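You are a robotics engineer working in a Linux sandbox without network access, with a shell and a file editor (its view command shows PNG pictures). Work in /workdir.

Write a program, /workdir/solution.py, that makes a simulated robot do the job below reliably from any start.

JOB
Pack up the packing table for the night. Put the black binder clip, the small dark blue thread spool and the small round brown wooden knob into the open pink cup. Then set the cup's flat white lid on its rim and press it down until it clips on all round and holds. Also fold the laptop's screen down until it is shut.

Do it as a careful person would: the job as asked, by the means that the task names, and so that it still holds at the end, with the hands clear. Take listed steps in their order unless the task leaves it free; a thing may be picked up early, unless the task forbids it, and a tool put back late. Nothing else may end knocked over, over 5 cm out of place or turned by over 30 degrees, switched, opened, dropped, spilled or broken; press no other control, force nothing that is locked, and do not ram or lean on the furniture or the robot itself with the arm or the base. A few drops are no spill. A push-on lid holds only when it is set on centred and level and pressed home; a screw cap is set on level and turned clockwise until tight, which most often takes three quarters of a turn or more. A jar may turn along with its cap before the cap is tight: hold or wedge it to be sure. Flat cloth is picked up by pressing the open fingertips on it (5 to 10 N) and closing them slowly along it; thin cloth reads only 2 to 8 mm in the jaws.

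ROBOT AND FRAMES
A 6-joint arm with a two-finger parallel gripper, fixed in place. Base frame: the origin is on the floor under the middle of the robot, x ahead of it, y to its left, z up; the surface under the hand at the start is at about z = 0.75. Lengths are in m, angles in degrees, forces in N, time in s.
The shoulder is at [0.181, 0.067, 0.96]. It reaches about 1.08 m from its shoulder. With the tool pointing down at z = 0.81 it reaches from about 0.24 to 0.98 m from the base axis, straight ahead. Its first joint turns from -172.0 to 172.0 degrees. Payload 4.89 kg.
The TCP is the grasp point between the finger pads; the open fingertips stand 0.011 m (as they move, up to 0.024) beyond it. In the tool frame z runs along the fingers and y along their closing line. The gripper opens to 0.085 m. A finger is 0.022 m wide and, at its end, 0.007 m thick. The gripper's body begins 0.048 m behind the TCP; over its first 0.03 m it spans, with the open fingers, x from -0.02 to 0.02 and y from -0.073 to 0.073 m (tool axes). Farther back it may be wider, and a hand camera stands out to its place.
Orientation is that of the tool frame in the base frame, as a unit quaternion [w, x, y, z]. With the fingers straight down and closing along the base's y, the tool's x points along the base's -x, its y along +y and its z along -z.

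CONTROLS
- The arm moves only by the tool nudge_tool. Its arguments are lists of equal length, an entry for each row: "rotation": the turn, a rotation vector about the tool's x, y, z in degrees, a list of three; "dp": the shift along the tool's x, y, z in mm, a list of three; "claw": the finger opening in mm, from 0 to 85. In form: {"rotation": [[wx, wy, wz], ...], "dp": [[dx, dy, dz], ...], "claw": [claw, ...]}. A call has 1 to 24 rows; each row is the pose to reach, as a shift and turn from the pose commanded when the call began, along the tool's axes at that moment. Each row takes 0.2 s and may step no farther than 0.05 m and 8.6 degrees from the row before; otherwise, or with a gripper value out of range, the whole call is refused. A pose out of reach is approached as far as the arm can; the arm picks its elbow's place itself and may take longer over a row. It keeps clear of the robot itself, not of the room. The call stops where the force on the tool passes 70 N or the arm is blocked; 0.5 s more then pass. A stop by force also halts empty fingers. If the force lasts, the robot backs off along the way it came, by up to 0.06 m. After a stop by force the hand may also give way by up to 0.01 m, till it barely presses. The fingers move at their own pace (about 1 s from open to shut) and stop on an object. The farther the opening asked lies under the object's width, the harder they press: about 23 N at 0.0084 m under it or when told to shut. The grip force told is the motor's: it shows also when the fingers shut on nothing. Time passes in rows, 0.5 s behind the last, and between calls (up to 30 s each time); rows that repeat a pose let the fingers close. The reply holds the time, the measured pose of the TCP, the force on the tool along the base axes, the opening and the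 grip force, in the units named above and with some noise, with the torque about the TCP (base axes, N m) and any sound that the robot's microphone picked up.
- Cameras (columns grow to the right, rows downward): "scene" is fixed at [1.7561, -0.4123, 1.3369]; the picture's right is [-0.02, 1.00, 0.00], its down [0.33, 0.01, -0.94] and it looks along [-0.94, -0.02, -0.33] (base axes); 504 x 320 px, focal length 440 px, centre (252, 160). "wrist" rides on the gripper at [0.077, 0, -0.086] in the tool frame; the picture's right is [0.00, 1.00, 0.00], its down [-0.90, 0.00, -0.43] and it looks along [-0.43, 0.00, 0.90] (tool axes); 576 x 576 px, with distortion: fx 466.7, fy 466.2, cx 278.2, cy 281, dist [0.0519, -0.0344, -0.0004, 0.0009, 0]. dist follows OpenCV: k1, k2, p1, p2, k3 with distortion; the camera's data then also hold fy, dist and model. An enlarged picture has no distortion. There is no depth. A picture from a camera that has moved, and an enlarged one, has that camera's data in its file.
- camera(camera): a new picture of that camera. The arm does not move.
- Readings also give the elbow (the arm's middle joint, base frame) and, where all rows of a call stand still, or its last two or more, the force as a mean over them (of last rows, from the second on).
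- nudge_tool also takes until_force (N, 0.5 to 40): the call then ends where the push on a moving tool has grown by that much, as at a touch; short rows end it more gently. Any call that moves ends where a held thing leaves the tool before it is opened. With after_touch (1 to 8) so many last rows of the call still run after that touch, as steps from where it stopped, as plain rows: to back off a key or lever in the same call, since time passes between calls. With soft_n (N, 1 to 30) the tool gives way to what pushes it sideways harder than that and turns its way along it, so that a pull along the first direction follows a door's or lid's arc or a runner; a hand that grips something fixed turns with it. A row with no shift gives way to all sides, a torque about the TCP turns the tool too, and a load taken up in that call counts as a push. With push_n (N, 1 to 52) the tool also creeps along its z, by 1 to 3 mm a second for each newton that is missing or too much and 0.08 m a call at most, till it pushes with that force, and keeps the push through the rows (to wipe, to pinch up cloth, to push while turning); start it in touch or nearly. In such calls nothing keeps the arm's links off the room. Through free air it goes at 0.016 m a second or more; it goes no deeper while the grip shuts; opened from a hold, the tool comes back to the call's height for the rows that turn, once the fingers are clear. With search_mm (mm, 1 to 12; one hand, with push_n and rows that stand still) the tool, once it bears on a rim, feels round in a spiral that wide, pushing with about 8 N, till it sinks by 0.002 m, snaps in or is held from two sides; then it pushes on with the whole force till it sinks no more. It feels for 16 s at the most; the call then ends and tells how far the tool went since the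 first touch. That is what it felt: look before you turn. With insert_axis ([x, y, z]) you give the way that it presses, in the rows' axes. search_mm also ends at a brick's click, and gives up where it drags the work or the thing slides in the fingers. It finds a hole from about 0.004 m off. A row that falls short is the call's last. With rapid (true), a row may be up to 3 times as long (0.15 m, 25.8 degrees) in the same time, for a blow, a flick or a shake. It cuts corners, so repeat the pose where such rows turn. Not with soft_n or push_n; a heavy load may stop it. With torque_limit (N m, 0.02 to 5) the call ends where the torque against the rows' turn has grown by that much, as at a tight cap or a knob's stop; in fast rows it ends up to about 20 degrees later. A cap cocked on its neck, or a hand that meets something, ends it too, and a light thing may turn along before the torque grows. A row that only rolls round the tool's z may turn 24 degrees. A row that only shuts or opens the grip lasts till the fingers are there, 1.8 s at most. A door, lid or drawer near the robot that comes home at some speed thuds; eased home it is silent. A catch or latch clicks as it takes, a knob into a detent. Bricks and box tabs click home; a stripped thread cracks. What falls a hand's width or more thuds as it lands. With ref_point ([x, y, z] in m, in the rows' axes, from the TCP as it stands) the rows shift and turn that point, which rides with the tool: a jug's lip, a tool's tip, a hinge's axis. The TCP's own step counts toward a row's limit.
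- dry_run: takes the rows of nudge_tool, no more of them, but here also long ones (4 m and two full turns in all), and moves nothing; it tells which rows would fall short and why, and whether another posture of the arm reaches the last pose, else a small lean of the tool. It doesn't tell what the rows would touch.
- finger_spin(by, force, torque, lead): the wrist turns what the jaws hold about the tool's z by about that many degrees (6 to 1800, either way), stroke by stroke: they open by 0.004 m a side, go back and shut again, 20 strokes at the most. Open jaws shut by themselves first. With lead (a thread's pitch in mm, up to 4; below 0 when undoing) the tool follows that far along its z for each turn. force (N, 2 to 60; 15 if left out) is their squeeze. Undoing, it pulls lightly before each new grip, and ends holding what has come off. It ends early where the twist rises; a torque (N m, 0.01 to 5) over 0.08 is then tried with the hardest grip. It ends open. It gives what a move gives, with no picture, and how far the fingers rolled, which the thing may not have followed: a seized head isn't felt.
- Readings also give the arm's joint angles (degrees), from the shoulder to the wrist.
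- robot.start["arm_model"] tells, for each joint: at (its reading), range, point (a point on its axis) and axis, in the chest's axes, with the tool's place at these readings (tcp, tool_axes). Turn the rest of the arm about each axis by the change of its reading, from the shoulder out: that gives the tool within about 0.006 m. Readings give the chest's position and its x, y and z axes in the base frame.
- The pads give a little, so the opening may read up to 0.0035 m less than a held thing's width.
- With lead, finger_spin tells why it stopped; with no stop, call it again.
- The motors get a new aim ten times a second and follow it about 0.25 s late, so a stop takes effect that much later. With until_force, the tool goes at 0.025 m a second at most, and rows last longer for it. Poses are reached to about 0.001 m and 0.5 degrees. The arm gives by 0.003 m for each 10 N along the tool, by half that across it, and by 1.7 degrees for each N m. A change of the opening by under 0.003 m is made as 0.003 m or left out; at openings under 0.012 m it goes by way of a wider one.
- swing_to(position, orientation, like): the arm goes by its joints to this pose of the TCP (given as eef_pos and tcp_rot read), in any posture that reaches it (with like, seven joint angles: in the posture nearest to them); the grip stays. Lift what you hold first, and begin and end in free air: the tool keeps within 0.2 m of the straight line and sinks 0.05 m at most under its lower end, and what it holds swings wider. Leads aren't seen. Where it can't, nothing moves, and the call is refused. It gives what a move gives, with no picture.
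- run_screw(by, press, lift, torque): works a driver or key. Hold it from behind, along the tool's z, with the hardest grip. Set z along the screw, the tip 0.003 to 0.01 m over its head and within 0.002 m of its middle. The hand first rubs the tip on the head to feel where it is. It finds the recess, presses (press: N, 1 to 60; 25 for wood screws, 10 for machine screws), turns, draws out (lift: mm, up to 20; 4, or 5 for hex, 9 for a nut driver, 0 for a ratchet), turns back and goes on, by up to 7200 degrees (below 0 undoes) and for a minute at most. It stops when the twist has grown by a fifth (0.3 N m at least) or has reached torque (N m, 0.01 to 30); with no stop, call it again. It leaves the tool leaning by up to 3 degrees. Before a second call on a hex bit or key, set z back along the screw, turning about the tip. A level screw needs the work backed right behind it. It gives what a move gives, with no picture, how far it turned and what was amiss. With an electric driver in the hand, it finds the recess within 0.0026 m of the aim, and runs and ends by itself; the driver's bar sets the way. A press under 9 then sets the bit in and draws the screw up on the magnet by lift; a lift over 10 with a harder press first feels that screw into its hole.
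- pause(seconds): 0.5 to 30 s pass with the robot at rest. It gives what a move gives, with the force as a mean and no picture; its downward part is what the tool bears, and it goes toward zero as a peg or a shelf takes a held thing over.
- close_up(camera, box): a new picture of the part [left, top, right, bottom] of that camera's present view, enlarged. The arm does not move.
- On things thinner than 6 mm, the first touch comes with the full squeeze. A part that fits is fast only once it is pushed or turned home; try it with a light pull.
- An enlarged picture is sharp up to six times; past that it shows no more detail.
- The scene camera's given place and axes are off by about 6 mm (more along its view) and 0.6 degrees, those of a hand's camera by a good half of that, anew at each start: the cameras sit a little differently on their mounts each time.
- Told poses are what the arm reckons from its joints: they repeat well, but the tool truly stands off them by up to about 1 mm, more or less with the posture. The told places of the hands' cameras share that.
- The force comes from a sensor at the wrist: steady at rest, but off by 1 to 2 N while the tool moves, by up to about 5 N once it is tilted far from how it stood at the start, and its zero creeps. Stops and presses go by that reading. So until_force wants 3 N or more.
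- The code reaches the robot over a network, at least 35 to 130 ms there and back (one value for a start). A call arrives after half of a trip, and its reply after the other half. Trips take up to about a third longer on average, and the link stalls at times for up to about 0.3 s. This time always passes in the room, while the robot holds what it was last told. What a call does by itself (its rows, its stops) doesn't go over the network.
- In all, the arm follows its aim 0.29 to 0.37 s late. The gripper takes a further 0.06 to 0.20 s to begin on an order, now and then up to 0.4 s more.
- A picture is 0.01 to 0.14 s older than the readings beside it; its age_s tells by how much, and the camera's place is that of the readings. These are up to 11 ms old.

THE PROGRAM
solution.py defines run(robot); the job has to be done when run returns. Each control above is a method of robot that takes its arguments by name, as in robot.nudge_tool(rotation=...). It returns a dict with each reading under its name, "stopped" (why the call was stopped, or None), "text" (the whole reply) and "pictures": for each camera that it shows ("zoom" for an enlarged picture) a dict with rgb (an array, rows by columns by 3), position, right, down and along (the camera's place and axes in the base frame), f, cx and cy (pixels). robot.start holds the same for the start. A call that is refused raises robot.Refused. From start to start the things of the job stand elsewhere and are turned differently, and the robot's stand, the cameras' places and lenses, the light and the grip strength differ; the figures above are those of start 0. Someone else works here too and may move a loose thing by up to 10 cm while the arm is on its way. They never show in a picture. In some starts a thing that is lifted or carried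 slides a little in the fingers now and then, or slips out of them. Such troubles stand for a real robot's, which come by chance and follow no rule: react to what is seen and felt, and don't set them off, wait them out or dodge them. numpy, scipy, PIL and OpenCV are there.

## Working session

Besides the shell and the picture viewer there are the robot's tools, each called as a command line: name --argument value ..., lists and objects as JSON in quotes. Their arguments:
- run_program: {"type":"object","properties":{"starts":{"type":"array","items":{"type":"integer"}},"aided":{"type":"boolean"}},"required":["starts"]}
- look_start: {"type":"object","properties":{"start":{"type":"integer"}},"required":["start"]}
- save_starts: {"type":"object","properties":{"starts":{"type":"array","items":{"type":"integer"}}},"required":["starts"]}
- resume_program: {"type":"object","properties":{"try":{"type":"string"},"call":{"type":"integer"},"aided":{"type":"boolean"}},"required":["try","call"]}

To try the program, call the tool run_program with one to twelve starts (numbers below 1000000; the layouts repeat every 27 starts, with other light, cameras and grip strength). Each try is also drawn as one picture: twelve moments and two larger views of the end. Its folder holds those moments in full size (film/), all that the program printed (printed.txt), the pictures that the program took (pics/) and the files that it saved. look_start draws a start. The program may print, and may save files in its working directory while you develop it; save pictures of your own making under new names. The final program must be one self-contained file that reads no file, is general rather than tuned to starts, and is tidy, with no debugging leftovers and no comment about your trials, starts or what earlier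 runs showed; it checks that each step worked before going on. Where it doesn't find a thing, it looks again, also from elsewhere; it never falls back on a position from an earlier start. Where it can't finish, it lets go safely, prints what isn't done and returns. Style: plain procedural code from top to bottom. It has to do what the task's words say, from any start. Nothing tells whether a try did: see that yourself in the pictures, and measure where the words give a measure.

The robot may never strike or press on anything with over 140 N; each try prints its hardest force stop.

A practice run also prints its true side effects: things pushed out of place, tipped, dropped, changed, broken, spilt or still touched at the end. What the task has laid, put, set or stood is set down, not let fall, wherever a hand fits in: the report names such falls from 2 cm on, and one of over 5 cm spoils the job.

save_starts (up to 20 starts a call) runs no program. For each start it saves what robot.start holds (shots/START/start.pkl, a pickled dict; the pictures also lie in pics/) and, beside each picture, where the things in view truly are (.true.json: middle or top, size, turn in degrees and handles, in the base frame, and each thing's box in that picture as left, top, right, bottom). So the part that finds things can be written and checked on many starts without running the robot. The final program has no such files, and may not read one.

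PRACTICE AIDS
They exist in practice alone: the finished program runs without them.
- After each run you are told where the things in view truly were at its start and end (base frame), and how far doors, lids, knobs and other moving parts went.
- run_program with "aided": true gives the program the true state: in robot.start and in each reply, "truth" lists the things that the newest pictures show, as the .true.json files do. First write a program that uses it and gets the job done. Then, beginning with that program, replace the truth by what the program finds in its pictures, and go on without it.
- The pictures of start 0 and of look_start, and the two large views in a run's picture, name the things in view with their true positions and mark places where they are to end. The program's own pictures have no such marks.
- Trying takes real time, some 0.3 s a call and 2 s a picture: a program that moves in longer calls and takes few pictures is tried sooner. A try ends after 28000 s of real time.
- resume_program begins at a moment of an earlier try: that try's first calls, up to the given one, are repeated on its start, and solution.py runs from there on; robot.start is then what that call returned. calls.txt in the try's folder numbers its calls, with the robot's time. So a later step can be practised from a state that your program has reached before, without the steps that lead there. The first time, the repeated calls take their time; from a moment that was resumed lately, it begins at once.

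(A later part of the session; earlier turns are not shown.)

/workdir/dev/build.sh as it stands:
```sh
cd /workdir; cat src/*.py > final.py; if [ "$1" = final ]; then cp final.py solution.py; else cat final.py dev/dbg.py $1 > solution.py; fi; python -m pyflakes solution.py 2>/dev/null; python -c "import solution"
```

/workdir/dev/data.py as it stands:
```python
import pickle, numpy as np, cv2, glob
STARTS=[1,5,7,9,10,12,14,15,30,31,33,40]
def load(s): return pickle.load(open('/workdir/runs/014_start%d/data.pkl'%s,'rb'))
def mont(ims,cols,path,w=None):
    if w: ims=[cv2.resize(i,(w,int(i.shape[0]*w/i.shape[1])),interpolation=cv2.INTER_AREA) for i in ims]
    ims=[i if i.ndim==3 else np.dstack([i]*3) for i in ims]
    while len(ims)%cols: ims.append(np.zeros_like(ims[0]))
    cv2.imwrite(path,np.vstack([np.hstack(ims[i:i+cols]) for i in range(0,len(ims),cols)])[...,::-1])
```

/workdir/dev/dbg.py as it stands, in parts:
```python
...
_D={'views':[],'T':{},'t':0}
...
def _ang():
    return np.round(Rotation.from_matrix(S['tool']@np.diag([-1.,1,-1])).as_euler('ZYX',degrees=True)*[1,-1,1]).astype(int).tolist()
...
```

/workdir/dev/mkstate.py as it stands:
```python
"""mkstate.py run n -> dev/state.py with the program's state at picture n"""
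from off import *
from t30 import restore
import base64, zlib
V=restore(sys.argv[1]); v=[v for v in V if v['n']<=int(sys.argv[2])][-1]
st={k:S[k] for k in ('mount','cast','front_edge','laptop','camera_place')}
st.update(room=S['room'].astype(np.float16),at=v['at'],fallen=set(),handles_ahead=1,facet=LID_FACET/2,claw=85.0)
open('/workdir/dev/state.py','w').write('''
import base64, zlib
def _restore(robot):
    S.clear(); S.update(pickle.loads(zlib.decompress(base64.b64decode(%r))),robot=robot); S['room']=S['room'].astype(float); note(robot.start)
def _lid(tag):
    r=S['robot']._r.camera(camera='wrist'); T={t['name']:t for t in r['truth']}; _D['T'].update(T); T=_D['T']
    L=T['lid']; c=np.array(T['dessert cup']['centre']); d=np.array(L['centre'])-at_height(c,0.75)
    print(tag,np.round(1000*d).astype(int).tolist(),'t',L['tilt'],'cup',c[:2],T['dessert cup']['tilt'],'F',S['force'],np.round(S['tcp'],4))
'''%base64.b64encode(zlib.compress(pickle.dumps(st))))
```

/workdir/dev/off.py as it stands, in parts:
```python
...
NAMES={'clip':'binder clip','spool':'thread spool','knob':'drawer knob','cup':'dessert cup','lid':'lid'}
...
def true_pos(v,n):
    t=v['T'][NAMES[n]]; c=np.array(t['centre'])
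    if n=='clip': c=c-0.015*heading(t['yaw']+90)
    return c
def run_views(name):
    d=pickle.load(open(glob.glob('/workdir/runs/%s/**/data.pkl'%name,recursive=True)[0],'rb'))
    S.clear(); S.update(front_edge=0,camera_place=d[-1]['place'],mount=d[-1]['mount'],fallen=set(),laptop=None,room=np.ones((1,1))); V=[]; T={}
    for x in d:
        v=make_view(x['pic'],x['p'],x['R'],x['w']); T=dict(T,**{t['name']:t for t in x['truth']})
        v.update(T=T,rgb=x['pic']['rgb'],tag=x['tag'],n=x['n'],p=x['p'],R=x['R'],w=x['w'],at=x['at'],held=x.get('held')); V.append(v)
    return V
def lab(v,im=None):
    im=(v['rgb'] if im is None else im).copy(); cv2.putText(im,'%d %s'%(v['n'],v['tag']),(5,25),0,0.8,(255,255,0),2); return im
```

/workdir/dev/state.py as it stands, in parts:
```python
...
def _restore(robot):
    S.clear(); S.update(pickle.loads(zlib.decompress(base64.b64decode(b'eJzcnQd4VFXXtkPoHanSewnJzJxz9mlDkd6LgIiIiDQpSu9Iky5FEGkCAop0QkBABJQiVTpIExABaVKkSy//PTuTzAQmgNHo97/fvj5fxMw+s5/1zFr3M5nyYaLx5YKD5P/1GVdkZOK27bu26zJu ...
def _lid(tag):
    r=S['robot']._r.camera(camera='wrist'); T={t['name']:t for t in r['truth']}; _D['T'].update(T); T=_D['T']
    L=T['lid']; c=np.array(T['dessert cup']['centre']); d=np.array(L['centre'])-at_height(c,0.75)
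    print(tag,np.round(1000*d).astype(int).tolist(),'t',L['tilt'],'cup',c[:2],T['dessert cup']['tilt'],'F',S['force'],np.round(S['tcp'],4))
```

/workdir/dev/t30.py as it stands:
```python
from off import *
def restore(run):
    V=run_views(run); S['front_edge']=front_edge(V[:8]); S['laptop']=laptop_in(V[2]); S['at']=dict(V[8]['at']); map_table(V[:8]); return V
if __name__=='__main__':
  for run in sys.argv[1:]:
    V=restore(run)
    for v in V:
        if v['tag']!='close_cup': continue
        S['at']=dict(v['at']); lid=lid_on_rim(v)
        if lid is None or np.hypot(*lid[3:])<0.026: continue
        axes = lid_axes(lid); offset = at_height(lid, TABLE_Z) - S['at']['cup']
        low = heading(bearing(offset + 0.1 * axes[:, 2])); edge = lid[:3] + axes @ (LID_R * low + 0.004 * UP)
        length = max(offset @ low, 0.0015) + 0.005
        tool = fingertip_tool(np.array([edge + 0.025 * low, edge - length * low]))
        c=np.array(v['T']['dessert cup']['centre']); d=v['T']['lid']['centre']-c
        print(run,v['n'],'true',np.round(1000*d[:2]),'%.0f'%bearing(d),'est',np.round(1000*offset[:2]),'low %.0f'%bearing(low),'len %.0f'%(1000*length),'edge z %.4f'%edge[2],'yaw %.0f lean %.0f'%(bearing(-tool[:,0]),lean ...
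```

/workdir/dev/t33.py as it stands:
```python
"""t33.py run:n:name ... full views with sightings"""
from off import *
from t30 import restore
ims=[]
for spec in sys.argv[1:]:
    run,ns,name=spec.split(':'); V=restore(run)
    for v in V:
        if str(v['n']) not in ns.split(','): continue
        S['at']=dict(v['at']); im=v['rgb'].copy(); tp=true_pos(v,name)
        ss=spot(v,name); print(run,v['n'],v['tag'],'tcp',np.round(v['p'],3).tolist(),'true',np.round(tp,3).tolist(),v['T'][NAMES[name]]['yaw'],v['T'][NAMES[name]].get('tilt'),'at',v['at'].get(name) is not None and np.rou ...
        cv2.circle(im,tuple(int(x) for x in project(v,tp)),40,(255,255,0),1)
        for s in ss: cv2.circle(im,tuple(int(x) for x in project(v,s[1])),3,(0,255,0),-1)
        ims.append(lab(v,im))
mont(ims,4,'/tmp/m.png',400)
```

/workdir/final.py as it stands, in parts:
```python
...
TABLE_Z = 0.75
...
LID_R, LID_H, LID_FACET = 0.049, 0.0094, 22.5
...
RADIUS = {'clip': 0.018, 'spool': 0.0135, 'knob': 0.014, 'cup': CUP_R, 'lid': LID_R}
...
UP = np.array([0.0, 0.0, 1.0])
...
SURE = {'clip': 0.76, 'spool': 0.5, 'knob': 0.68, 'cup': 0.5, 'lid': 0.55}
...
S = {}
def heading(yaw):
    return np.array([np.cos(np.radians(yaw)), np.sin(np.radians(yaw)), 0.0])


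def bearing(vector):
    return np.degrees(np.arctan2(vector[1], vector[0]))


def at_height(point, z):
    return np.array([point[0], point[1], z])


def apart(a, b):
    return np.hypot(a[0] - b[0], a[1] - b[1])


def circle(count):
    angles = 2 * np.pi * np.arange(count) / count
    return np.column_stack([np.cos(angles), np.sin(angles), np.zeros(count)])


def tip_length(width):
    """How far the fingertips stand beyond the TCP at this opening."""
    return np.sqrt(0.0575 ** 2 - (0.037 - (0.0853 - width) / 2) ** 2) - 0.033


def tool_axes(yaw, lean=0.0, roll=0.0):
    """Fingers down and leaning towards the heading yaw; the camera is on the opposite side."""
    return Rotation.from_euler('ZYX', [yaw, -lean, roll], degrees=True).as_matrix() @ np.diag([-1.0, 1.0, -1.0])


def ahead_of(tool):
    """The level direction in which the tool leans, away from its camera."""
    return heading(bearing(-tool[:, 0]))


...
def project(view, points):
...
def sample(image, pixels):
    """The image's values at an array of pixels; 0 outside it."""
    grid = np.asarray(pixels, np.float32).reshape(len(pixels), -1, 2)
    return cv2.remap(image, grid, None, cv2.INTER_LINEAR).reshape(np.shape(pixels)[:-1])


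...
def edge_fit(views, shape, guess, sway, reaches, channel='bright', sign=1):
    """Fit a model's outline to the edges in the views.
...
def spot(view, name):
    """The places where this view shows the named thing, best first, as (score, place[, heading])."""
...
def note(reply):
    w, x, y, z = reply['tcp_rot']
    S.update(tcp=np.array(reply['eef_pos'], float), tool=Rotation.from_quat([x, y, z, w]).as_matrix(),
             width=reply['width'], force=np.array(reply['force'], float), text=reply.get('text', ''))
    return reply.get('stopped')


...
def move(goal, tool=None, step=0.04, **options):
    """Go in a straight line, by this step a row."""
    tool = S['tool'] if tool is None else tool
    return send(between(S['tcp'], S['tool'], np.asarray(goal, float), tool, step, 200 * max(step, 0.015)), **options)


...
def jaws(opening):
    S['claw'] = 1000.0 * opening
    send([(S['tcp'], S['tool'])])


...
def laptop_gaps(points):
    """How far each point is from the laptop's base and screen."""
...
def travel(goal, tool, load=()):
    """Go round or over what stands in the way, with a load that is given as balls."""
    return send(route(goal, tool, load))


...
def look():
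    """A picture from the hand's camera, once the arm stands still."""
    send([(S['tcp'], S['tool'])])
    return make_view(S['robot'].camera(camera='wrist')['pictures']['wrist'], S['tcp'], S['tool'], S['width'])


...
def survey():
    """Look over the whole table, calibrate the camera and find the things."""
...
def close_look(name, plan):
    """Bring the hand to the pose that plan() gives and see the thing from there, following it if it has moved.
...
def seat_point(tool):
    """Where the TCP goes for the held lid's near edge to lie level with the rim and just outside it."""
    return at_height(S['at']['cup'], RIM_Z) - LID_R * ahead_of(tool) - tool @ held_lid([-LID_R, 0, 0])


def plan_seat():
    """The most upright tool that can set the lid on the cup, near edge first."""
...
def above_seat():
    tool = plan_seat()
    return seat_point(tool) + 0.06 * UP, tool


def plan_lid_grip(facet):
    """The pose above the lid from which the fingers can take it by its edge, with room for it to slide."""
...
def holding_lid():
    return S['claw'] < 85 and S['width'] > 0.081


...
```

```bash
cd /workdir/dev && for r in 37 38; do grep camera ../runs/031_start$r/calls.txt | cut -d' ' -f1 | tr '\n' ' '; echo; done; python t33.py 031_start37:46,49,57,65:spool 031_start37:126,129,144,158,164,179,182,185:lid | cut -c1-330
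```

```text
3 6 9 12 15 18 21 24 27 35 43 46 49 57 65 68 71 74 83 86 94 102 105 112 120 123 126 129 132 135 138 141 144 158 161 164 180 183 186 189 192 195 198 201 204 207 210 213 216 219 222 225 
3 6 9 12 15 18 21 24 27 35 51 54 57 60 63 66 69 72 75 78 81 84 87 90 93 101 110 113 120 133 136 139 151 162 173 176 
031_start37 46 close_look tcp [0.455, -0.236, 0.866] true [0.532, -0.256, 0.765] -20.0 0 at [0.537, -0.257, 0.75] [(np.float64(0.52), [-16.0, 3.0])] blobs [[-27.0, 6.0]]
031_start37 49 close_look tcp [0.445, -0.211, 0.866] true [0.532, -0.256, 0.765] -20.0 0 at [0.516, -0.253, 0.75] [(np.float64(0.53), [-17.0, 9.0])] blobs [[-28.0, 14.0]]
031_start37 57 close_look tcp [0.444, -0.207, 0.866] true [0.538, -0.26, 0.765] -25.0 0 at [0.515, -0.247, 0.75] [(np.float64(0.52), [-17.0, 9.0])] blobs [[-28.0, 15.0]]
031_start37 65 close_look tcp [0.451, -0.21, 0.867] true [0.554, -0.271, 0.765] -122.0 0 at [0.521, -0.251, 0.75] [(np.float64(0.46), [-14.0, 8.0])] blobs [[-28.0, 16.0]]
031_start37 126 close_look tcp [0.447, -0.596, 0.875] true [0.47, -0.63, 0.755] 180.0 0 at [0.471, -0.63, 0.75] [] blobs []
031_start37 129 search tcp [0.438, -0.579, 1.06] true [0.47, -0.63, 0.755] 180.0 0 at False [(np.float64(1.0), [3.0, -1.0])] blobs []
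031_start37 144 close_look tcp [0.449, -0.595, 0.875] true [0.47, -0.63, 0.755] 180.0 0 at [0.473, -0.631, 0.75] [(np.float64(1.0), [1.0, -2.0])] blobs []
031_start37 158 close_look tcp [0.448, -0.596, 0.875] true [0.47, -0.633, 0.755] -180.0 0 at [0.471, -0.632, 0.75] [] blobs []
031_start37 164 close_look tcp [0.449, -0.598, 0.875] true [0.47, -0.633, 0.755] -180.0 0 at [0.472, -0.634, 0.75] [(np.float64(1.0), [1.0, -2.0])] blobs []
```

View /tmp/m.png

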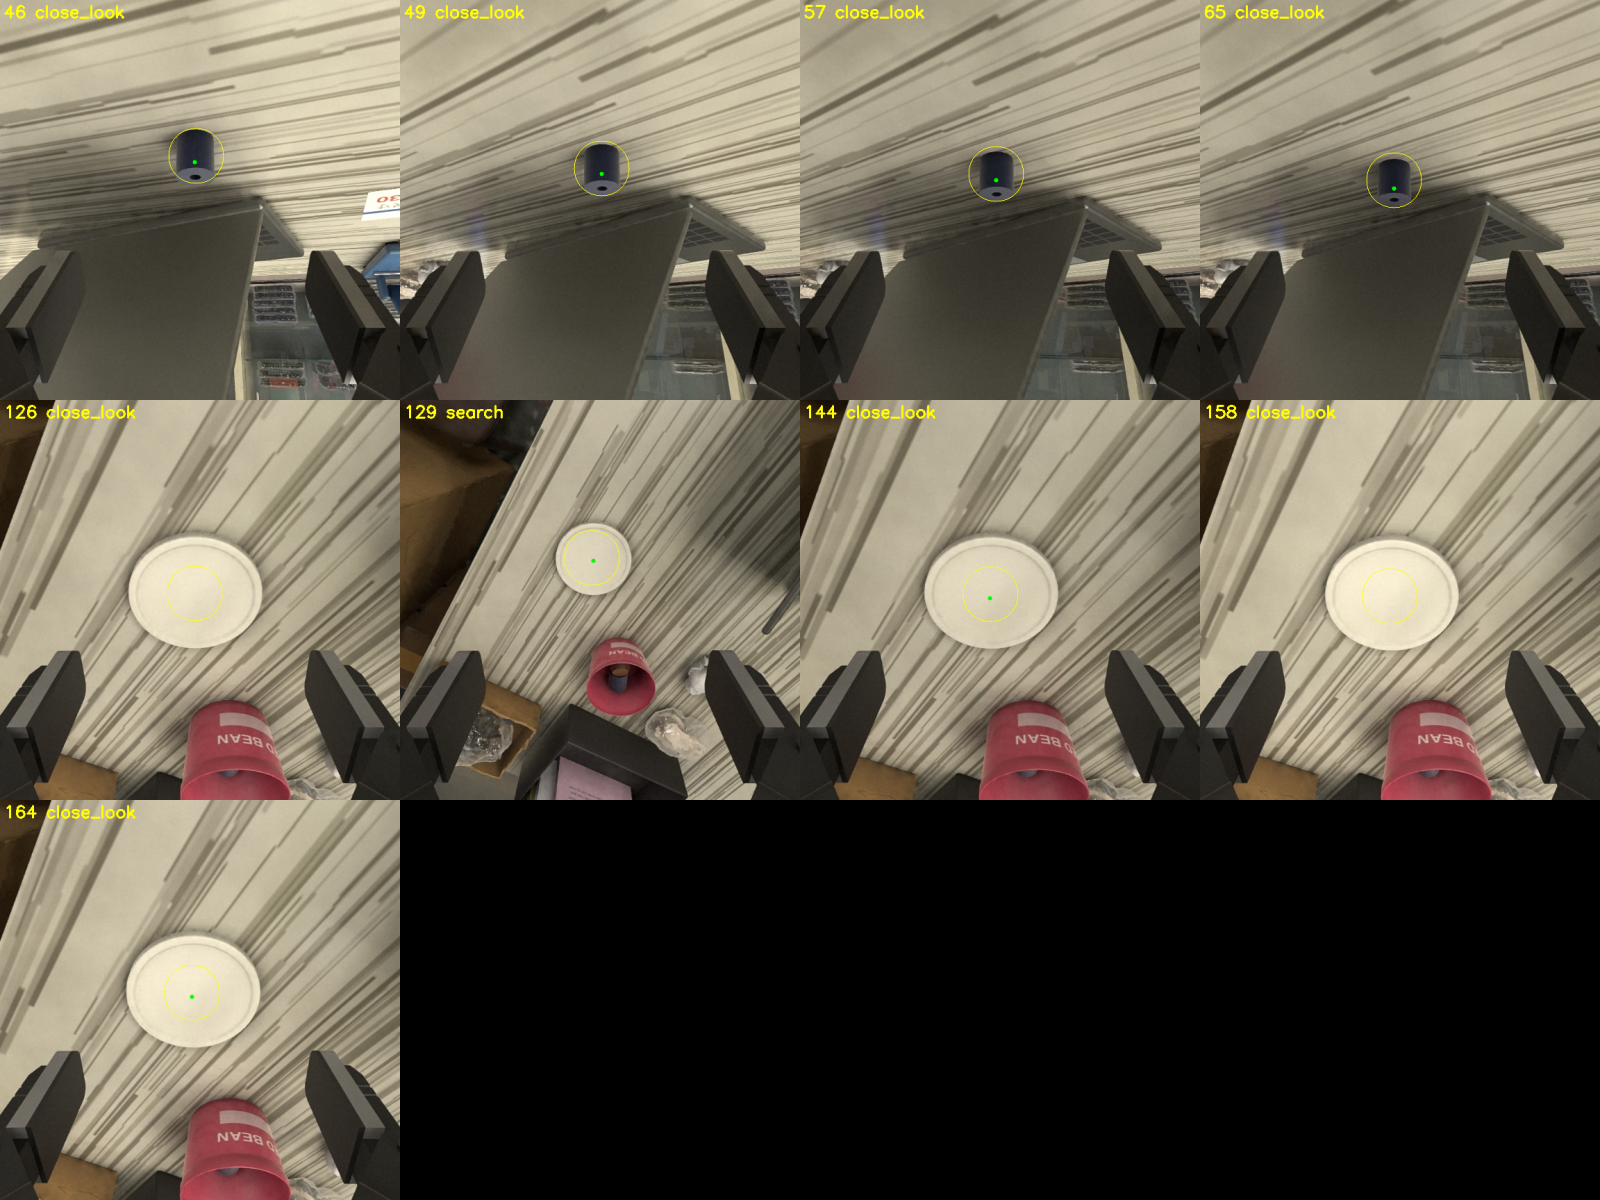

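```bash
cd /workdir/dev && python t33.py 031_start37:180,183,186,189:lid 031_start38:27,35,51,54:clip | cut -c1-260; cat > t35.py <<'EOF'
import os
from off import *
for run in [os.path.basename(r) for a in sys.argv[1:] for r in sorted(glob.glob('/workdir/runs/'+a+'*'))]:
    try: V=run_views(run)
    except Exception as e: continue
    m=S['mount']; out=[]
    for v in V:
        if v['tag']=='close_look' and 'lid' in v['T'] and apart(v['p'],v['T']['lid']['centre'])<0.06 and v['T']['lid']['centre'][2]<0.76:
            t=np.array(v['T']['lid']['centre']); z = TABLE_Z + LID_H - 0.0017
            c,sh=edge_fit([v], disc_shape, at_height(t,z), np.array([0.02, 0.02, 1e-5]), (5, 2))
            c2,sh2=edge_fit([v], lid_shape, np.append(at_height(t,TABLE_Z),[0,0]), np.array([0.02, 0.02, 0.005,1e-5,1e-5]), (5, 2))
            out.append('%s %.2f | %s %.2f'%(np.round(1000*(c-t)[:2],1),sh,np.round(1000*(c2[:3]-at_height(t,TABLE_Z)),1),sh2))
    print(run,np.round(np.degrees(m[:3]),2),np.round(1000*m[3:6],1),np.round(np.degrees(m[6:]),2),*out[:2],sep='  ')
EOF
python t35.py 020 024 028 031
```

```text
031_start37 180 close_cup tcp [0.568, -0.716, 0.895] true [0.622, -0.788, 0.794] 174.0 57 at [0.587, -0.741, 0.75] [] blobs []
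031_start37 183 close_look tcp [0.594, -0.699, 0.875] true [0.622, -0.788, 0.794] 174.0 57 at [0.587, -0.741, 0.75] [] blobs []
031_start37 186 search tcp [0.553, -0.692, 1.06] true [0.622, -0.788, 0.794] 174.0 57 at False [] blobs []
031_start37 189 search tcp [0.552, -0.692, 1.06] true [0.622, -0.788, 0.794] 174.0 57 at False [] blobs []
031_start38 27 close_look tcp [0.419, -0.062, 0.887] true [0.42, -0.059, 0.758] -11.0 0 at [0.42, -0.059, 0.75] [(np.float32(0.88), [0.0, -7.0], 272), (np.float32(0.61), [0.0, 2.0], 84)] blobs [[1.0, 0.0], [84.0, -46.0], [2.0, 9.0]]
031_start38 35 carry_to_cup tcp [0.527, -0.684, 0.878] true [0.523, -0.676, 0.857] 22.0 1 at False [(np.float32(0.41), [-55.0, 15.0], 272)] blobs [[-55.0, 22.0]]
031_start38 51 close_look tcp [0.528, -0.682, 0.944] true [0.527, -0.682, 0.779] 33.0 45 at False [(np.float32(0.43), [110.0, -30.0], 268), (np.float32(0.42), [-60.0, 20.0], 272), (np.float32(0.41), [108.0, -2.0], 272)] blobs [[198.0, -273.0], [103.0, -23.0], 
031_start38 54 search tcp [0.495, -0.635, 1.06] true [0.527, -0.682, 0.779] 33.0 45 at False [(np.float32(0.4), [7.0, 187.0], 0), (np.float32(0.37), [106.0, -11.0], 164), (np.float32(0.37), [107.0, -28.0], 52)] blobs [[102.0, -23.0], [106.0, -8.0], [6.0, 181.0
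020_start1  [ 0.14 -0.09  0.33]  [ 0.1 -3.1 -7.1]  [ 0.05 -0.09]  [ 0.7 -0.5] 0.85 | [0.  0.5 1.2] 0.87  [ 0.6 -1.2] 0.82 | [-0.1 -0.3  1.1] 0.78
020_start12  [-0.3  -0.05 -0.15]  [-1.1  0.9  0. ]  [-0.04 -0.15]
020_start29  [ 0.28 -0.03 -0.22]  [-0.2  1.5  0.9]  [ 0.07 -0.09]  [ 0.3 -0.3] 0.97 | [ 0.1  0.1 -0.3] 0.88
020_start32  [ 0.24 -0.35  0.19]  [-0.1 -1.6 -4.6]  [-0.02  0.17]  [-0.6 -0.3] 0.94 | [-0.8  0.  -0.5] 0.85
020_start35  [ 0.05 -0.09 -0.06]  [-0.  -3.5  1.8]  [-0.    0.05]
020_start4  [0.5  0.01 0.12]  [-1.5 -0.1 10.7]  [0.04 0.01]
024_start12  [-0.24 -0.02 -0.21]  [-1.4  2.  -1.9]  [ 0.03 -0.14]  [ 1.2 -0.7] 0.61 | [0.5 0.8 1.8] 0.84
024_start29  [ 0.33  0.09 -0.38]  [-1.1  2.1 -0.6]  [ 0.01 -0.25]  [ 0.4 -1.1] 0.64 | [-0.2 -0.   1.5] 0.88
024_start33  [ 0.09 -0.24 -0.39]  [-1.7 -1.   3.1]  [-0.17  0.03]  [-0.2  0.3] 0.96 | [-0.2  0.3 -1.2] 0.85
024_start35  [ 0.1  -0.24  0.14]  [ 1.1 -2.8  0.1]  [0.   0.01]  [0.6 0.6] 0.94 | [0.4 1.  0. ] 0.82
024_start36  [ 0.   -0.2   0.29]  [ 0.6 -0.7 -1.2]  [-0.07 -0.02]  [ 0.8 -0.8] 0.94 | [ 0.3 -0.   0.6] 0.90
024_start4  [ 0.49 -0.    0.07]  [-1.3 -0.6 11.8]  [ 0.02 -0.07]  [ 0.8 -0.3] 0.94 | [0.5 0.2 0. ] 0.88
028_start1  [ 0.15 -0.05  0.26]  [-0.1 -3.3 -6.4]  [-0.05 -0.16]  [ 1.  -0.7] 0.94 | [0.4 0.1 0.7] 0.88
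028_start12  [-0.33 -0.02 -0.23]  [-1.3  0.9 -0.1]  [-0.01 -0.1 ]  [ 0.5 -0.6] 0.95 | [ 0.3 -0.   0.1] 0.86
028_start33  [ 0.13 -0.32 -0.21]  [-1.3 -0.6  2.8]  [-0.17 -0.01]  [0.1 0.2] 0.97 | [ 0.   0.2 -0.9] 0.87
031_start27  [-0.24 -0.2  -0.03]  [ 0.6 -3.  -8.4]  [-0.05 -0.03]  [ 0.4 -0.6] 0.48 | [-0.7  0.4  2. ] 0.88
031_start28  [ 0.43  0.22 -0.17]  [1.3 1.3 2.5]  [ 0.11 -0.02]  [ 0.6 -0. ] 0.95 | [0.1 0.6 0.3] 0.88
031_start30  [-0.18  0.1   0.2 ]  [-2.9 -1.5 15.3]  [ 0.   -0.16]
031_start31  [-0.39  0.04 -0.64]  [-3.5  4.  -8.5]  [ 0.   -0.14]  [ 0.4 -0.3] 0.97 | [0.  0.2 0.1] 0.87
031_start32  [ 0.25 -0.37  0.08]  [ 0.2 -1.5 -5.9]  [-0.03 -0.07]
031_start34  [ 0.05 -0.15  0.42]  [ 0.8 -4.7 -2.9]  [-0.05 -0.24]
031_start37  [ 0.11 -0.15 -0.2 ]  [-1.   1.6 -3.8]  [-0.07 -0.35]  [ 0.9 -1.8] 0.46 | [ 0.4 -0.1  2.5] 0.88  [ 0.8 -2. ] 0.44 | [ 0.4 -0.2  2.6] 0.88
031_start38  [0.28 0.08 0.25]  [-2.2 -2.   0.7]  [-0.06  0.04]  [ 0.  -0.9] 0.97 | [-0.1 -0.7 -0.6] 0.88
```

View /tmp/m.png

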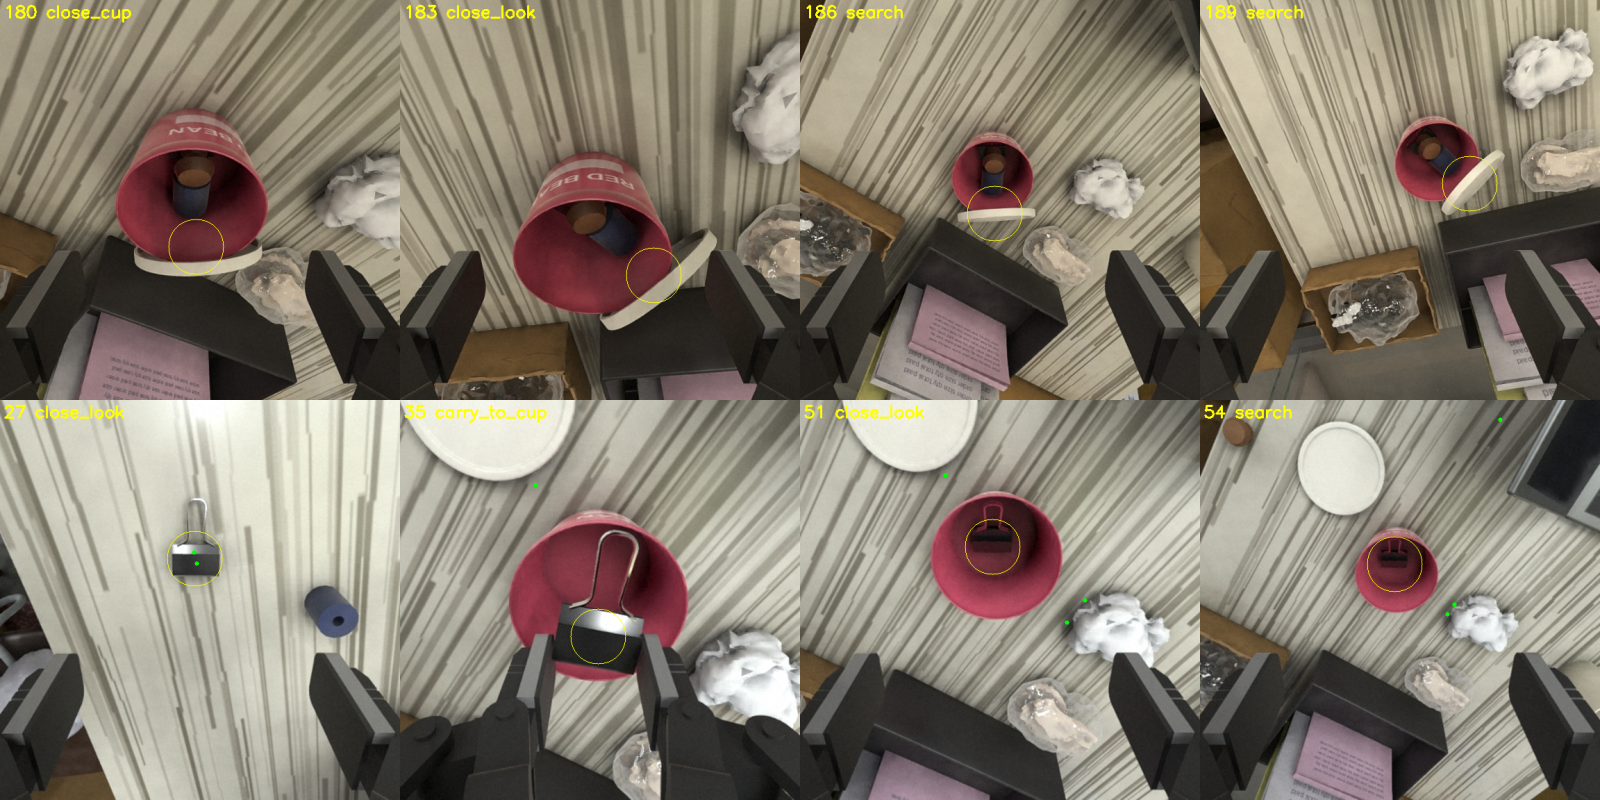

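```bash
cd /workdir/dev && sed -n 165,180p ../runs/031_start37/calls.txt; python mkstate.py 031_start37 164; cat > x_step.py <<'EOF'
def _run(robot):
    _restore(robot); S['claw']=77.0; _lid('start'); print(S['width'],_ang())
    tool=S['tool']; goal=seat_point(tool)-0.004*ahead_of(tool)+0.012*UP; print(goal)
    p=S['tcp']
    for k in range(1,6):
        r=move(p+(goal-p)*k/5,tool,0.03); _lid('step %s w %.4f'%(r and r[:40],S['width']))
EOF
cd ..; sh dev/build.sh "dev/state.py dev/x_step.py"
```

```text
165 267.4 s nudge_tool
166 268.9 s nudge_tool
167 269.9 s nudge_tool
168 270.8 s nudge_tool
169 271.7 s nudge_tool
170 273.7 s nudge_tool
171 275.0 s nudge_tool
172 276.5 s nudge_tool
173 279.4 s nudge_tool
174 281.1 s nudge_tool
175 282.2 s nudge_tool
176 283.3 s nudge_tool
177 284.7 s nudge_tool
178 286.4 s nudge_tool
179 287.3 s nudge_tool
180 287.4 s camera
```

resume_program --try "031_start37" --call 173 --aided true

```text
start 37: the program ran to its end; ended at 285 s after 11 calls; force stops 0; side effects: none; picture: runs/033_start37/film.png
truly, at the start (base frame, m): binder clip middle [0.47, -0.113, 0.758], turned -150.0 degrees; dessert cup middle [0.585, -0.743, 0.785], turned -174.0 degrees; thread spool middle [0.532, -0.256, 0.765], turned -20.0 degrees; drawer knob middle [0.41, -0.725, 0.762], turned 57.0 degrees; laptop lid middle [0.607, -0.387, 0.853], turned to 128.0 degrees (shut 0.0, open 135.0); lid middle [0.47, -0.63, 0.755], turned 180.0 degrees
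truly, at the end (base frame, m): dessert cup middle [0.585, -0.743, 0.785], turned -175.0 degrees; laptop lid middle [0.607, -0.387, 0.853], turned to 128.0 degrees (shut 0.0, open 135.0); lid middle [0.585, -0.743, 0.819], turned -176.0 degrees; crumpled tissue middle [0.722, -0.685, 0.77], turned -160.0 degrees; snack wrapper middle [0.74, -0.802, 0.775], turned -180.0 degrees; paper tray middle [0.68, -0.94, 0.787], turned -180.0 degrees; bits tray middle [0.45, -0.95, 0.775], turned -180.0 degrees; order pad middle [0.662, -0.985, 0.831], turned -180.0 degrees; order pad middle [0.692, -0.972, 0.806], turned -180.0 degrees; paper cup middle [0.91, -0.68, 0.798], turned -180.0 degrees; laptop middle [0.78, -0.35, 0.757], turned 102.0 degrees
truly, parts that move: laptop lid turns from 0 (shut) to 135 (open) degrees: 128 at the start, 128 to 128 on the way, 128 at the end
start [-88, 83, 90] t 4 cup [ 0.585 -0.743] 0 F [ 0.5 -0.5 -0.2] [ 0.4765 -0.6303  0.8473]
0.0852 [-55, 12, 0]
[ 0.56606155 -0.7122792   0.84725866]
step None w 0.0852 [-70, 68, 90] t 4 cup [ 0.585 -0.743] 0 F [ 0.4  0.7 -0.4] [ 0.4946 -0.6462  0.8476]
step None w 0.0852 [-52, 51, 89] t 4 cup [ 0.585 -0.743] 0 F [-0.3 -0.8  0.5] [ 0.5126 -0.6629  0.8474]
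step None w 0.0852 [-35, 34, 89] t 4 cup [ 0.585 -0.743] 0 F [-0.4  1.  -0.3] [ 0.5297 -0.68    0.8469]
  ! 4 None stopped in row 1: the held thing left th  [0.5483, -0.6955, 0.8476] w 0.0753
step stopped in row 1: the held thing left th w 0.0753 [0, 0, 69] t 0 cup [ 0.585 -0.743] 0 F [-0.1  0.3  0. ] [ 0.5483 -0.6955  0.8476]
step None w 0.0783 [0, 0, 69] t 0 cup [ 0.585 -0.743] 0 F [-0.4  0.2  0.1] [ 0.5658 -0.7121  0.8471]
t 284.8 cpu 0 calls 5 pics 0
```

```bash
cd /workdir/dev && cat > x_lean.py <<'EOF'
def _state():
    r=S['robot']._r.camera(camera='wrist'); _D['T'].update({t['name']:t for t in r['truth']})
    L=_D['T']['lid']; c=np.array(_D['T']['dessert cup']['centre']); d=np.array(L['centre'])-at_height(c,0.75)
    return L,c,d,'[r%.0f a%.0f z%.0f t%d]'%(1000*np.hypot(*d[:2]),bearing(d),1000*d[2],L['tilt'])
def _see():
    _D['tag']='close_cup'; S['claw']=85.0; travel(*above_seat()); v=look(); _D['tag']=None
    return v
def _sweep(c,d,h,rad):
    out=heading(bearing(d)); side=np.cross(UP,out)
    if side[0]<0: side=-side
    if c[0]>0.5: side=-side
    tool=tool_axes(bearing(-out),4); mid=at_height(c,TABLE_Z+h)+rad*out-tip_length(0)*tool[:,2]
    S['claw']=0.0; travel(at_height(mid-0.075*side,0.89),tool); jaws(0)
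    move(mid-0.075*side,tool,0.01,until_force=4); move(mid+0.03*side,tool,0.008,until_force=4); move(at_height(S['tcp']-0.01*side,0.89),tool,0.02)
def _run(robot):
    S.clear()
    S.update(robot=robot, claw=85.0, mount=np.zeros(8), at={}, fallen=set(), laptop=None, room=np.ones((1, 1)), handles_ahead=1,facet=LID_FACET/2)
    note(robot.start)
    S['camera_place'] = S['tool'].T @ (np.array(robot.start['pictures']['wrist']['position']) - S['tcp'])
    survey(); close_look('cup',above_seat); c0=S['at']['cup']
    for dist,h,rad in ((0.08,0.035,0.075),(0.065,0.055,0.068),(0.055,0.035,0.075),(0.07,0.015,0.085),(0.088,0.055,0.068)):
        for k in range(4):
            L,c,d,txt=_state(); S['at']['lid']=at_height(L['centre'],TABLE_Z); S['at']['cup']=at_height(c,TABLE_Z)
            S['claw']=85.0; travel(*plan_lid_grip(L['yaw']+11.25))
            if pick_lid(): break
        if not holding_lid(): print('no lid'); return
        S['at'].pop('lid'); tool=plan_seat(); seat=seat_point(tool); a=ahead_of(tool)
        move(at_height(S['tcp'],seat[2]+0.012),None,0.02); move(seat-0.125*a+0.012*UP,tool,0.02); move(seat-dist*a+0.003*UP,tool,0.02)
        jaws(0.085); move(S['tcp']-0.01*a,None,0.005); move(S['tcp']+0.06*UP,None,0.02)
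        _see(); L,c,d,txt=_state(); out='drop %.0f h %.0f: %s'%(1000*dist,1000*h,txt)
        for n in range(2):
            if not 10<L['tilt']<100: break
            _sweep(c,d,h,rad); _see(); L,c,d,txt=_state(); out+=' -> '+txt+' cup %.0f'%(1000*apart(c,c0))
        print(out)
        if L['tilt']>3 or d[2]>0.02: return
pick_lid=[c.cell_contents for c in pick_lid.__closure__ if getattr(c.cell_contents,'__name__','')=='pick_lid'][0]
EOF
cd ..; sh dev/build.sh dev/x_lean.py
```

```text
(no output)
```

run_program --starts '[32,1]' --aided true

```text
start 32: the program ran to its end; ended at 105 s after 65 calls; force stops 0; side effects: none; picture: runs/034_start32/film.png
truly, at the start (base frame, m): binder clip middle [0.586, -0.116, 0.758], turned 108.0 degrees; dessert cup middle [0.462, -0.759, 0.785], turned 164.0 degrees; thread spool middle [0.436, -0.421, 0.765], turned 84.0 degrees; drawer knob middle [0.352, -0.624, 0.762], turned 171.0 degrees; laptop lid middle [0.607, -0.387, 0.853], turned to 128.0 degrees (shut 0.0, open 135.0); tape packet middle [0.01, -0.8, 0.947], turned 172.0 degrees; vest box middle [0.01, -0.798, 0.897], turned -179.0 degrees
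truly, at the end (base frame, m): binder clip middle [0.586, -0.116, 0.758], turned 108.0 degrees; dessert cup middle [0.462, -0.762, 0.785], turned 161.0 degrees; thread spool middle [0.436, -0.421, 0.765], turned 84.0 degrees; drawer knob middle [0.352, -0.624, 0.762], turned 171.0 degrees; laptop lid middle [0.607, -0.387, 0.853], turned to 128.0 degrees (shut 0.0, open 135.0); lid middle [0.506, -0.725, 0.795], turned 132.0 degrees; bag of keys middle [0.45, -0.951, 0.79], turned 180.0 degrees; bits tray middle [0.45, -0.95, 0.775], turned -180.0 degrees; crumpled tissue middle [0.722, -0.685, 0.77], turned -160.0 degrees; snack wrapper middle [0.74, -0.802, 0.775], turned -180.0 degrees; paper tray middle [0.68, -0.94, 0.787], turned -180.0 degrees; order pad middle [0.662, -0.985, 0.831], turned -180.0 degrees; order pad middle [0.692, -0.972, 0.806], turned -180.0 degrees; order pad middle [0.67, -1.012, 0.864], turned -180.0 degrees; order pad middle [0.696, -0.999, 0.849], turned -180.0 degrees; label box middle [0.035, -0.798, 0.81], turned 179.0 degrees
truly, parts that move: laptop lid turns from 0 (shut) to 135 (open) degrees: 128 at the start, 128 to 128 on the way, 128 at the end
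found clip:13 spool:2 knob:4 cup:3 lid:3 True
drop 80 h 35: [r56 a120 z45 t62] -> [r59 a48 z45 t59] cup 1 -> [r57 a40 z45 t61] cup 4
t 105.2 cpu 10 calls 61 pics 12

start 1: the program ran to its end; ended at 106 s after 65 calls; force stops 0; side effects: none; picture: runs/034_start1/film.png
truly, at the start (base frame, m): binder clip middle [0.504, -0.077, 0.758], turned -174.0 degrees; dessert cup middle [0.532, -0.802, 0.785], turned 97.0 degrees; thread spool middle [0.476, -0.469, 0.765], turned -106.0 degrees; drawer knob middle [0.324, -0.892, 0.762], turned 29.0 degrees; laptop lid middle [0.557, -0.487, 0.853], turned to 128.0 degrees (shut 0.0, open 135.0)
truly, at the end (base frame, m): binder clip middle [0.504, -0.077, 0.758], turned -174.0 degrees; dessert cup middle [0.532, -0.803, 0.785], turned 97.0 degrees; thread spool middle [0.476, -0.469, 0.765], turned -106.0 degrees; drawer knob middle [0.324, -0.892, 0.762], turned 29.0 degrees; laptop lid middle [0.563, -0.492, 0.853], turned to 128.0 degrees (shut 0.0, open 135.0); lid middle [0.498, -0.755, 0.794], turned -166.0 degrees; crumpled tissue middle [0.672, -0.785, 0.77], turned -160.0 degrees; snack wrapper middle [0.69, -0.902, 0.775], turned -180.0 degrees; paper tray middle [0.63, -1.04, 0.787], turned -180.0 degrees; bag of keys middle [0.4, -1.051, 0.79], turned 180.0 degrees; bits tray middle [0.4, -1.05, 0.775], turned -180.0 degrees; order pad middle [0.612, -1.085, 0.831], turned -180.0 degrees; order pad middle [0.642, -1.072, 0.806], turned -180.0 degrees; order pad middle [0.646, -1.099, 0.849], turned -180.0 degrees; order pad middle [0.62, -1.112, 0.864], turned -180.0 degrees; paper cup middle [0.86, -0.78, 0.798], turned -180.0 degrees
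truly, parts that move: laptop lid turns from 0 (shut) to 135 (open) degrees: 128 at the start, 128 to 128 on the way, 128 at the end; snap press lever turns from 0 (shut) to 55 (open) degrees: -0 at the start, -0 to -0 on the way, -0 at the end
found clip:15 spool:1 knob:2 cup:1 lid:1 True
drop 80 h 35: [r60 a120 z43 t57] -> [r59 a125 z44 t57] cup 2 -> [r59 a125 z44 t57] cup 2
t 106.0 cpu 9 calls 61 pics 12
```

```bash
cd /workdir/dev && cat > t36.py <<'EOF'
from off import *
ims=[]
for run in ('034_start32','034_start1','028_start12'):
    for v in run_views(run):
        L=v['T'].get('lid')
        if L and 20<L['tilt']<160: ims.append(lab(v)); print(run,v['n'],L,v['T']['dessert cup']['centre'])
mont(ims,4,'/tmp/m.png',400)
EOF
python t36.py
```

```text
034_start32 45 {'name': 'lid', 'centre': [0.434, -0.71, 0.795], 'size': [0.098, 0.098, 0.01], 'yaw': -172.0, 'tilt': 62, 'foot_top_z': [0.732, 0.858]} [0.462, -0.759, 0.785]
034_start32 53 {'name': 'lid', 'centre': [0.501, -0.715, 0.795], 'size': [0.098, 0.098, 0.01], 'yaw': 135.0, 'tilt': 59, 'foot_top_z': [0.737, 0.853]} [0.462, -0.759, 0.785]
034_start32 61 {'name': 'lid', 'centre': [0.506, -0.725, 0.795], 'size': [0.098, 0.098, 0.01], 'yaw': 132.0, 'tilt': 61, 'foot_top_z': [0.742, 0.848]} [0.462, -0.762, 0.785]
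034_start1 45 {'name': 'lid', 'centre': [0.502, -0.75, 0.793], 'size': [0.098, 0.098, 0.01], 'yaw': -169.0, 'tilt': 57, 'foot_top_z': [0.733, 0.853]} [0.532, -0.802, 0.785]
034_start1 53 {'name': 'lid', 'centre': [0.498, -0.755, 0.794], 'size': [0.098, 0.098, 0.01], 'yaw': -166.0, 'tilt': 57, 'foot_top_z': [0.733, 0.855]} [0.532, -0.803, 0.785]
034_start1 61 {'name': 'lid', 'centre': [0.498, -0.755, 0.794], 'size': [0.098, 0.098, 0.01], 'yaw': -166.0, 'tilt': 57, 'foot_top_z': [0.733, 0.855]} [0.532, -0.803, 0.785]
028_start12 193 {'name': 'lid', 'centre': [0.322, -0.868, 0.789], 'size': [0.098, 0.098, 0.01], 'yaw': -142.0, 'tilt': 133, 'foot_top_z': [0.735, 0.843]} [0.396, -0.896, 0.785]
```

View /tmp/m.png

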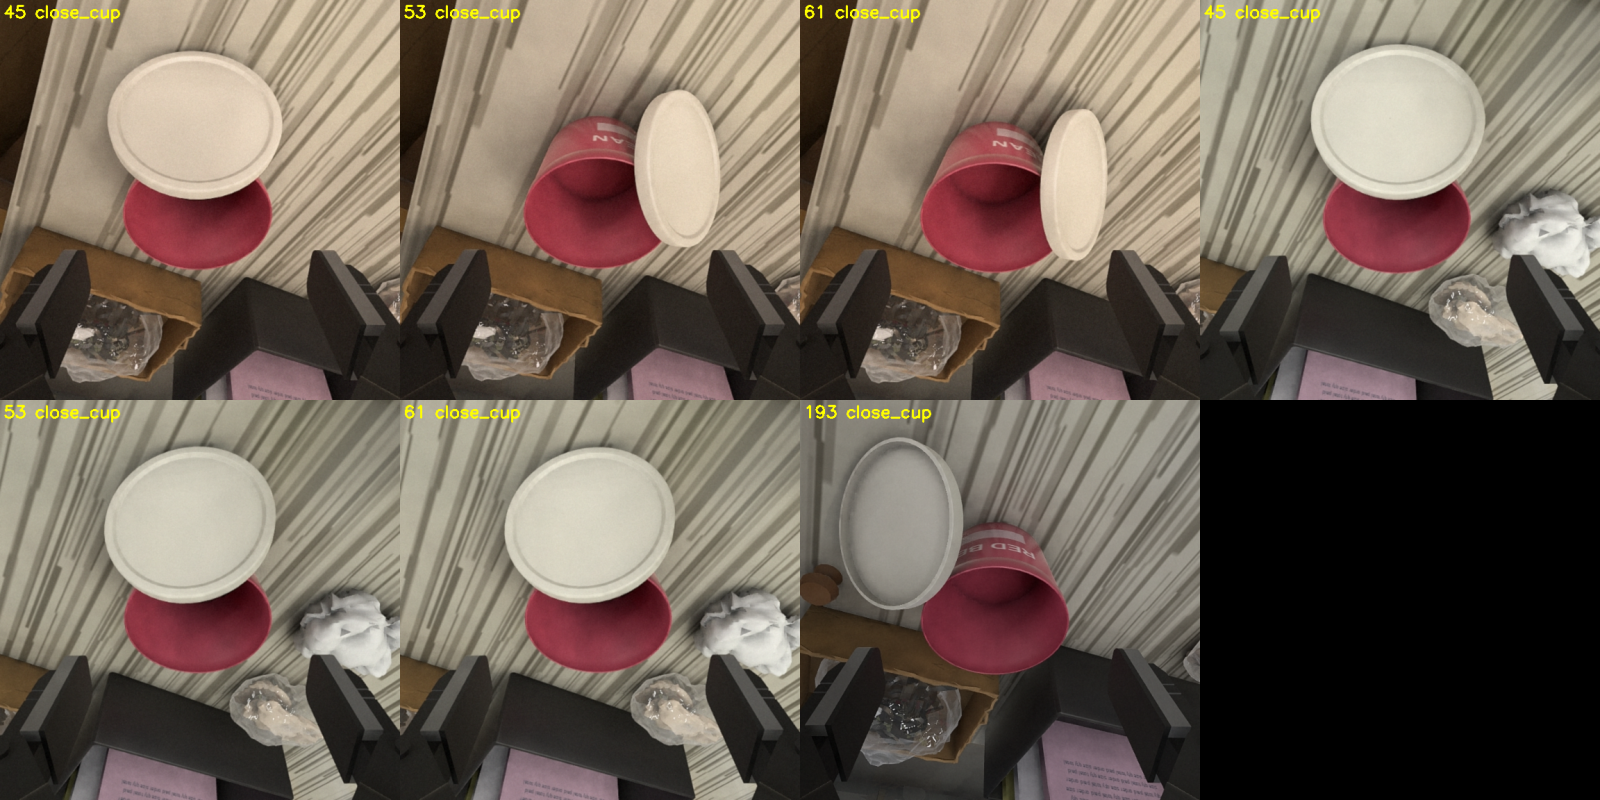

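```bash
cd /workdir/dev && nproc && cat > t37.py <<'EOF'
"""detector scores on stored runs: t37.py names runprefix..."""
import os
from off import *
from t30 import restore
from multiprocessing import Pool
names=sys.argv[1].split(',')
def one(run):
    cv2.setNumThreads(1)
    try: V=restore(run)
    except Exception as e: return []
    out=[]; seen=set()
    for v in V:
        key=tuple(np.round(v['p'],2))+tuple(np.round(v['R'][0],1))+tuple(tuple(v['T'][NAMES[n]]['centre']) for n in names if NAMES[n] in v['T'])
        if key in seen: continue
        seen.add(key); S['at']=dict(v['at'])
        for n in names:
            if NAMES[n] not in v['T']: 
                T=[w['T'] for w in V if NAMES[n] in w['T']]
                if not T: continue
                v['T']=dict(v['T'],**{NAMES[n]:T[0][NAMES[n]]})
            tp=true_pos(v,n); t=v['T'][NAMES[n]]; c=v['T'].get('dessert cup',{'centre':(9,9)})['centre']
            ontable=tp[2]<0.79 and (n=='cup' or apart(tp,c)>0.045) and v['w']>0.05
            px=project(v,tp+1.3*RADIUS[n]*circle(8)); vis=ontable and sample(v['open'],px).min()>0 and laptop_gaps(np.linspace(tp+0.01*UP,v['eye'],60)).min()>0.012
            ss=[s for s in spot(v,n)]; near=[s for s in ss if apart(s[1],tp)<0.025]
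            dist=np.linalg.norm(v['eye']-tp)
            ye=0 if n!='clip' or not near else abs((near[0][2]-t['yaw']+90+180)%360-180)
            if vis: out.append((n,run,v['n'],v['tag'],'seen',dist,near[0][0] if near else 0,1000*apart(near[0][1],tp) if near else 0,ye,t.get('tilt',0)))
            for s in ss:
                if apart(s[1],tp)>=0.025 and s[0]>SURE[n]-0.1 and v['w']>0.05: out.append((n,run,v['n'],v['tag'],'false',dist,s[0],np.round(s[1][:2],3),0,0))
    return out
runs=[os.path.basename(r) for a in sys.argv[2:] for r in sorted(glob.glob('/workdir/runs/'+a+'*'))]
with Pool(os.cpu_count()) as p: R=sum(p.map(one,runs,1),[])
pickle.dump(R,open('/tmp/R.pkl','wb'))
for n in names:
    for lab_,lo,hi in (('close',0,0.3),('far',0.3,0.75)):
        r=[x for x in R if x[0]==n and x[4]=='seen' and lo<x[5]<=hi]; hit=[x for x in r if x[6]>SURE[n]]
        e=np.array([x[7] for x in hit] or [0]); print(n,lab_,len(r),'hit',len(hit),'score p5 %.2f'%np.percentile([x[6] for x in hit] or [0],5),'err med %.1f p95 %.1f max %.1f'%(np.median(e),np.percentile(e,95),e.max()))
        if lab_=='close': print('   bad:',*['%s:%d(%.2f,%.0fmm,%d,t%d)'%(x[1],x[2],x[6],x[7],x[8],x[9]) for x in r if x[6]<=SURE[n] or x[7]>4.5 or x[8]>8][:24])
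    print('   false:',*['%s:%d(%.2f,%s)'%(x[1],x[2],x[6],x[7]) for x in sorted([x for x in R if x[0]==n and x[4]=='false'],key=lambda x:-x[6])][:8])
EOF
time python t37.py spool,knob,lid 014 020 024 031
```

```text
2
spool close 40 hit 37 score p5 0.52 err med 1.2 p95 19.1 max 21.8
   bad: 020_start35:330(0.87,7mm,0,t90) 020_start35:385(0.82,9mm,0,t90) 020_start35:414(0.84,9mm,0,t90) 020_start35:443(0.83,9mm,0,t90) 031_start34:56(0.00,0mm,0,t0) 031_start34:62(0.50,22mm,0,t0) 031_start34:65(0.00,0mm,0,t0) 031_start37:46(0.52,17mm,0,t0) 031_start37:49(0.53,19mm,0,t0) 031_start37:57(0.52,19mm,0,t0) 031_start37:65(0.46,16mm,0,t0) 031_start37:71(0.53,10mm,0,t0) 031_start37:74(0.53,11mm,0,t0)
spool far 98 hit 96 score p5 0.70 err med 1.3 p95 3.3 max 4.6
   false: 031_start30:34(0.79,[0.59 0.16]) 031_start30:27(0.73,[0.6  0.15]) 024_start12:3(0.70,[ 0.77 -0.09]) 020_start35:210(0.53,[ 0.8  -0.06])
knob close 61 hit 60 score p5 0.85 err med 0.8 p95 3.0 max 3.9
   bad: 031_start32:65(0.00,0mm,0,t0)
knob far 151 hit 149 score p5 0.81 err med 1.2 p95 3.2 max 4.6
   false: 020_start12:239(0.84,[ 0.33 -0.6 ]) 031_start37:198(0.69,[ 0.54 -0.95]) 031_start38:15(0.69,[ 0.47 -1.01])
lid close 22 hit 19 score p5 1.00 err med 0.9 p95 1.9 max 2.1
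   bad: 031_start37:126(0.00,0mm,0,t0) 031_start37:132(0.00,0mm,0,t0) 031_start37:158(0.00,0mm,0,t0)
lid far 181 hit 181 score p5 1.00 err med 0.9 p95 2.4 max 4.4
   false:
real	0m38.044s
user	1m6.795s
sys	0m3.232s
```

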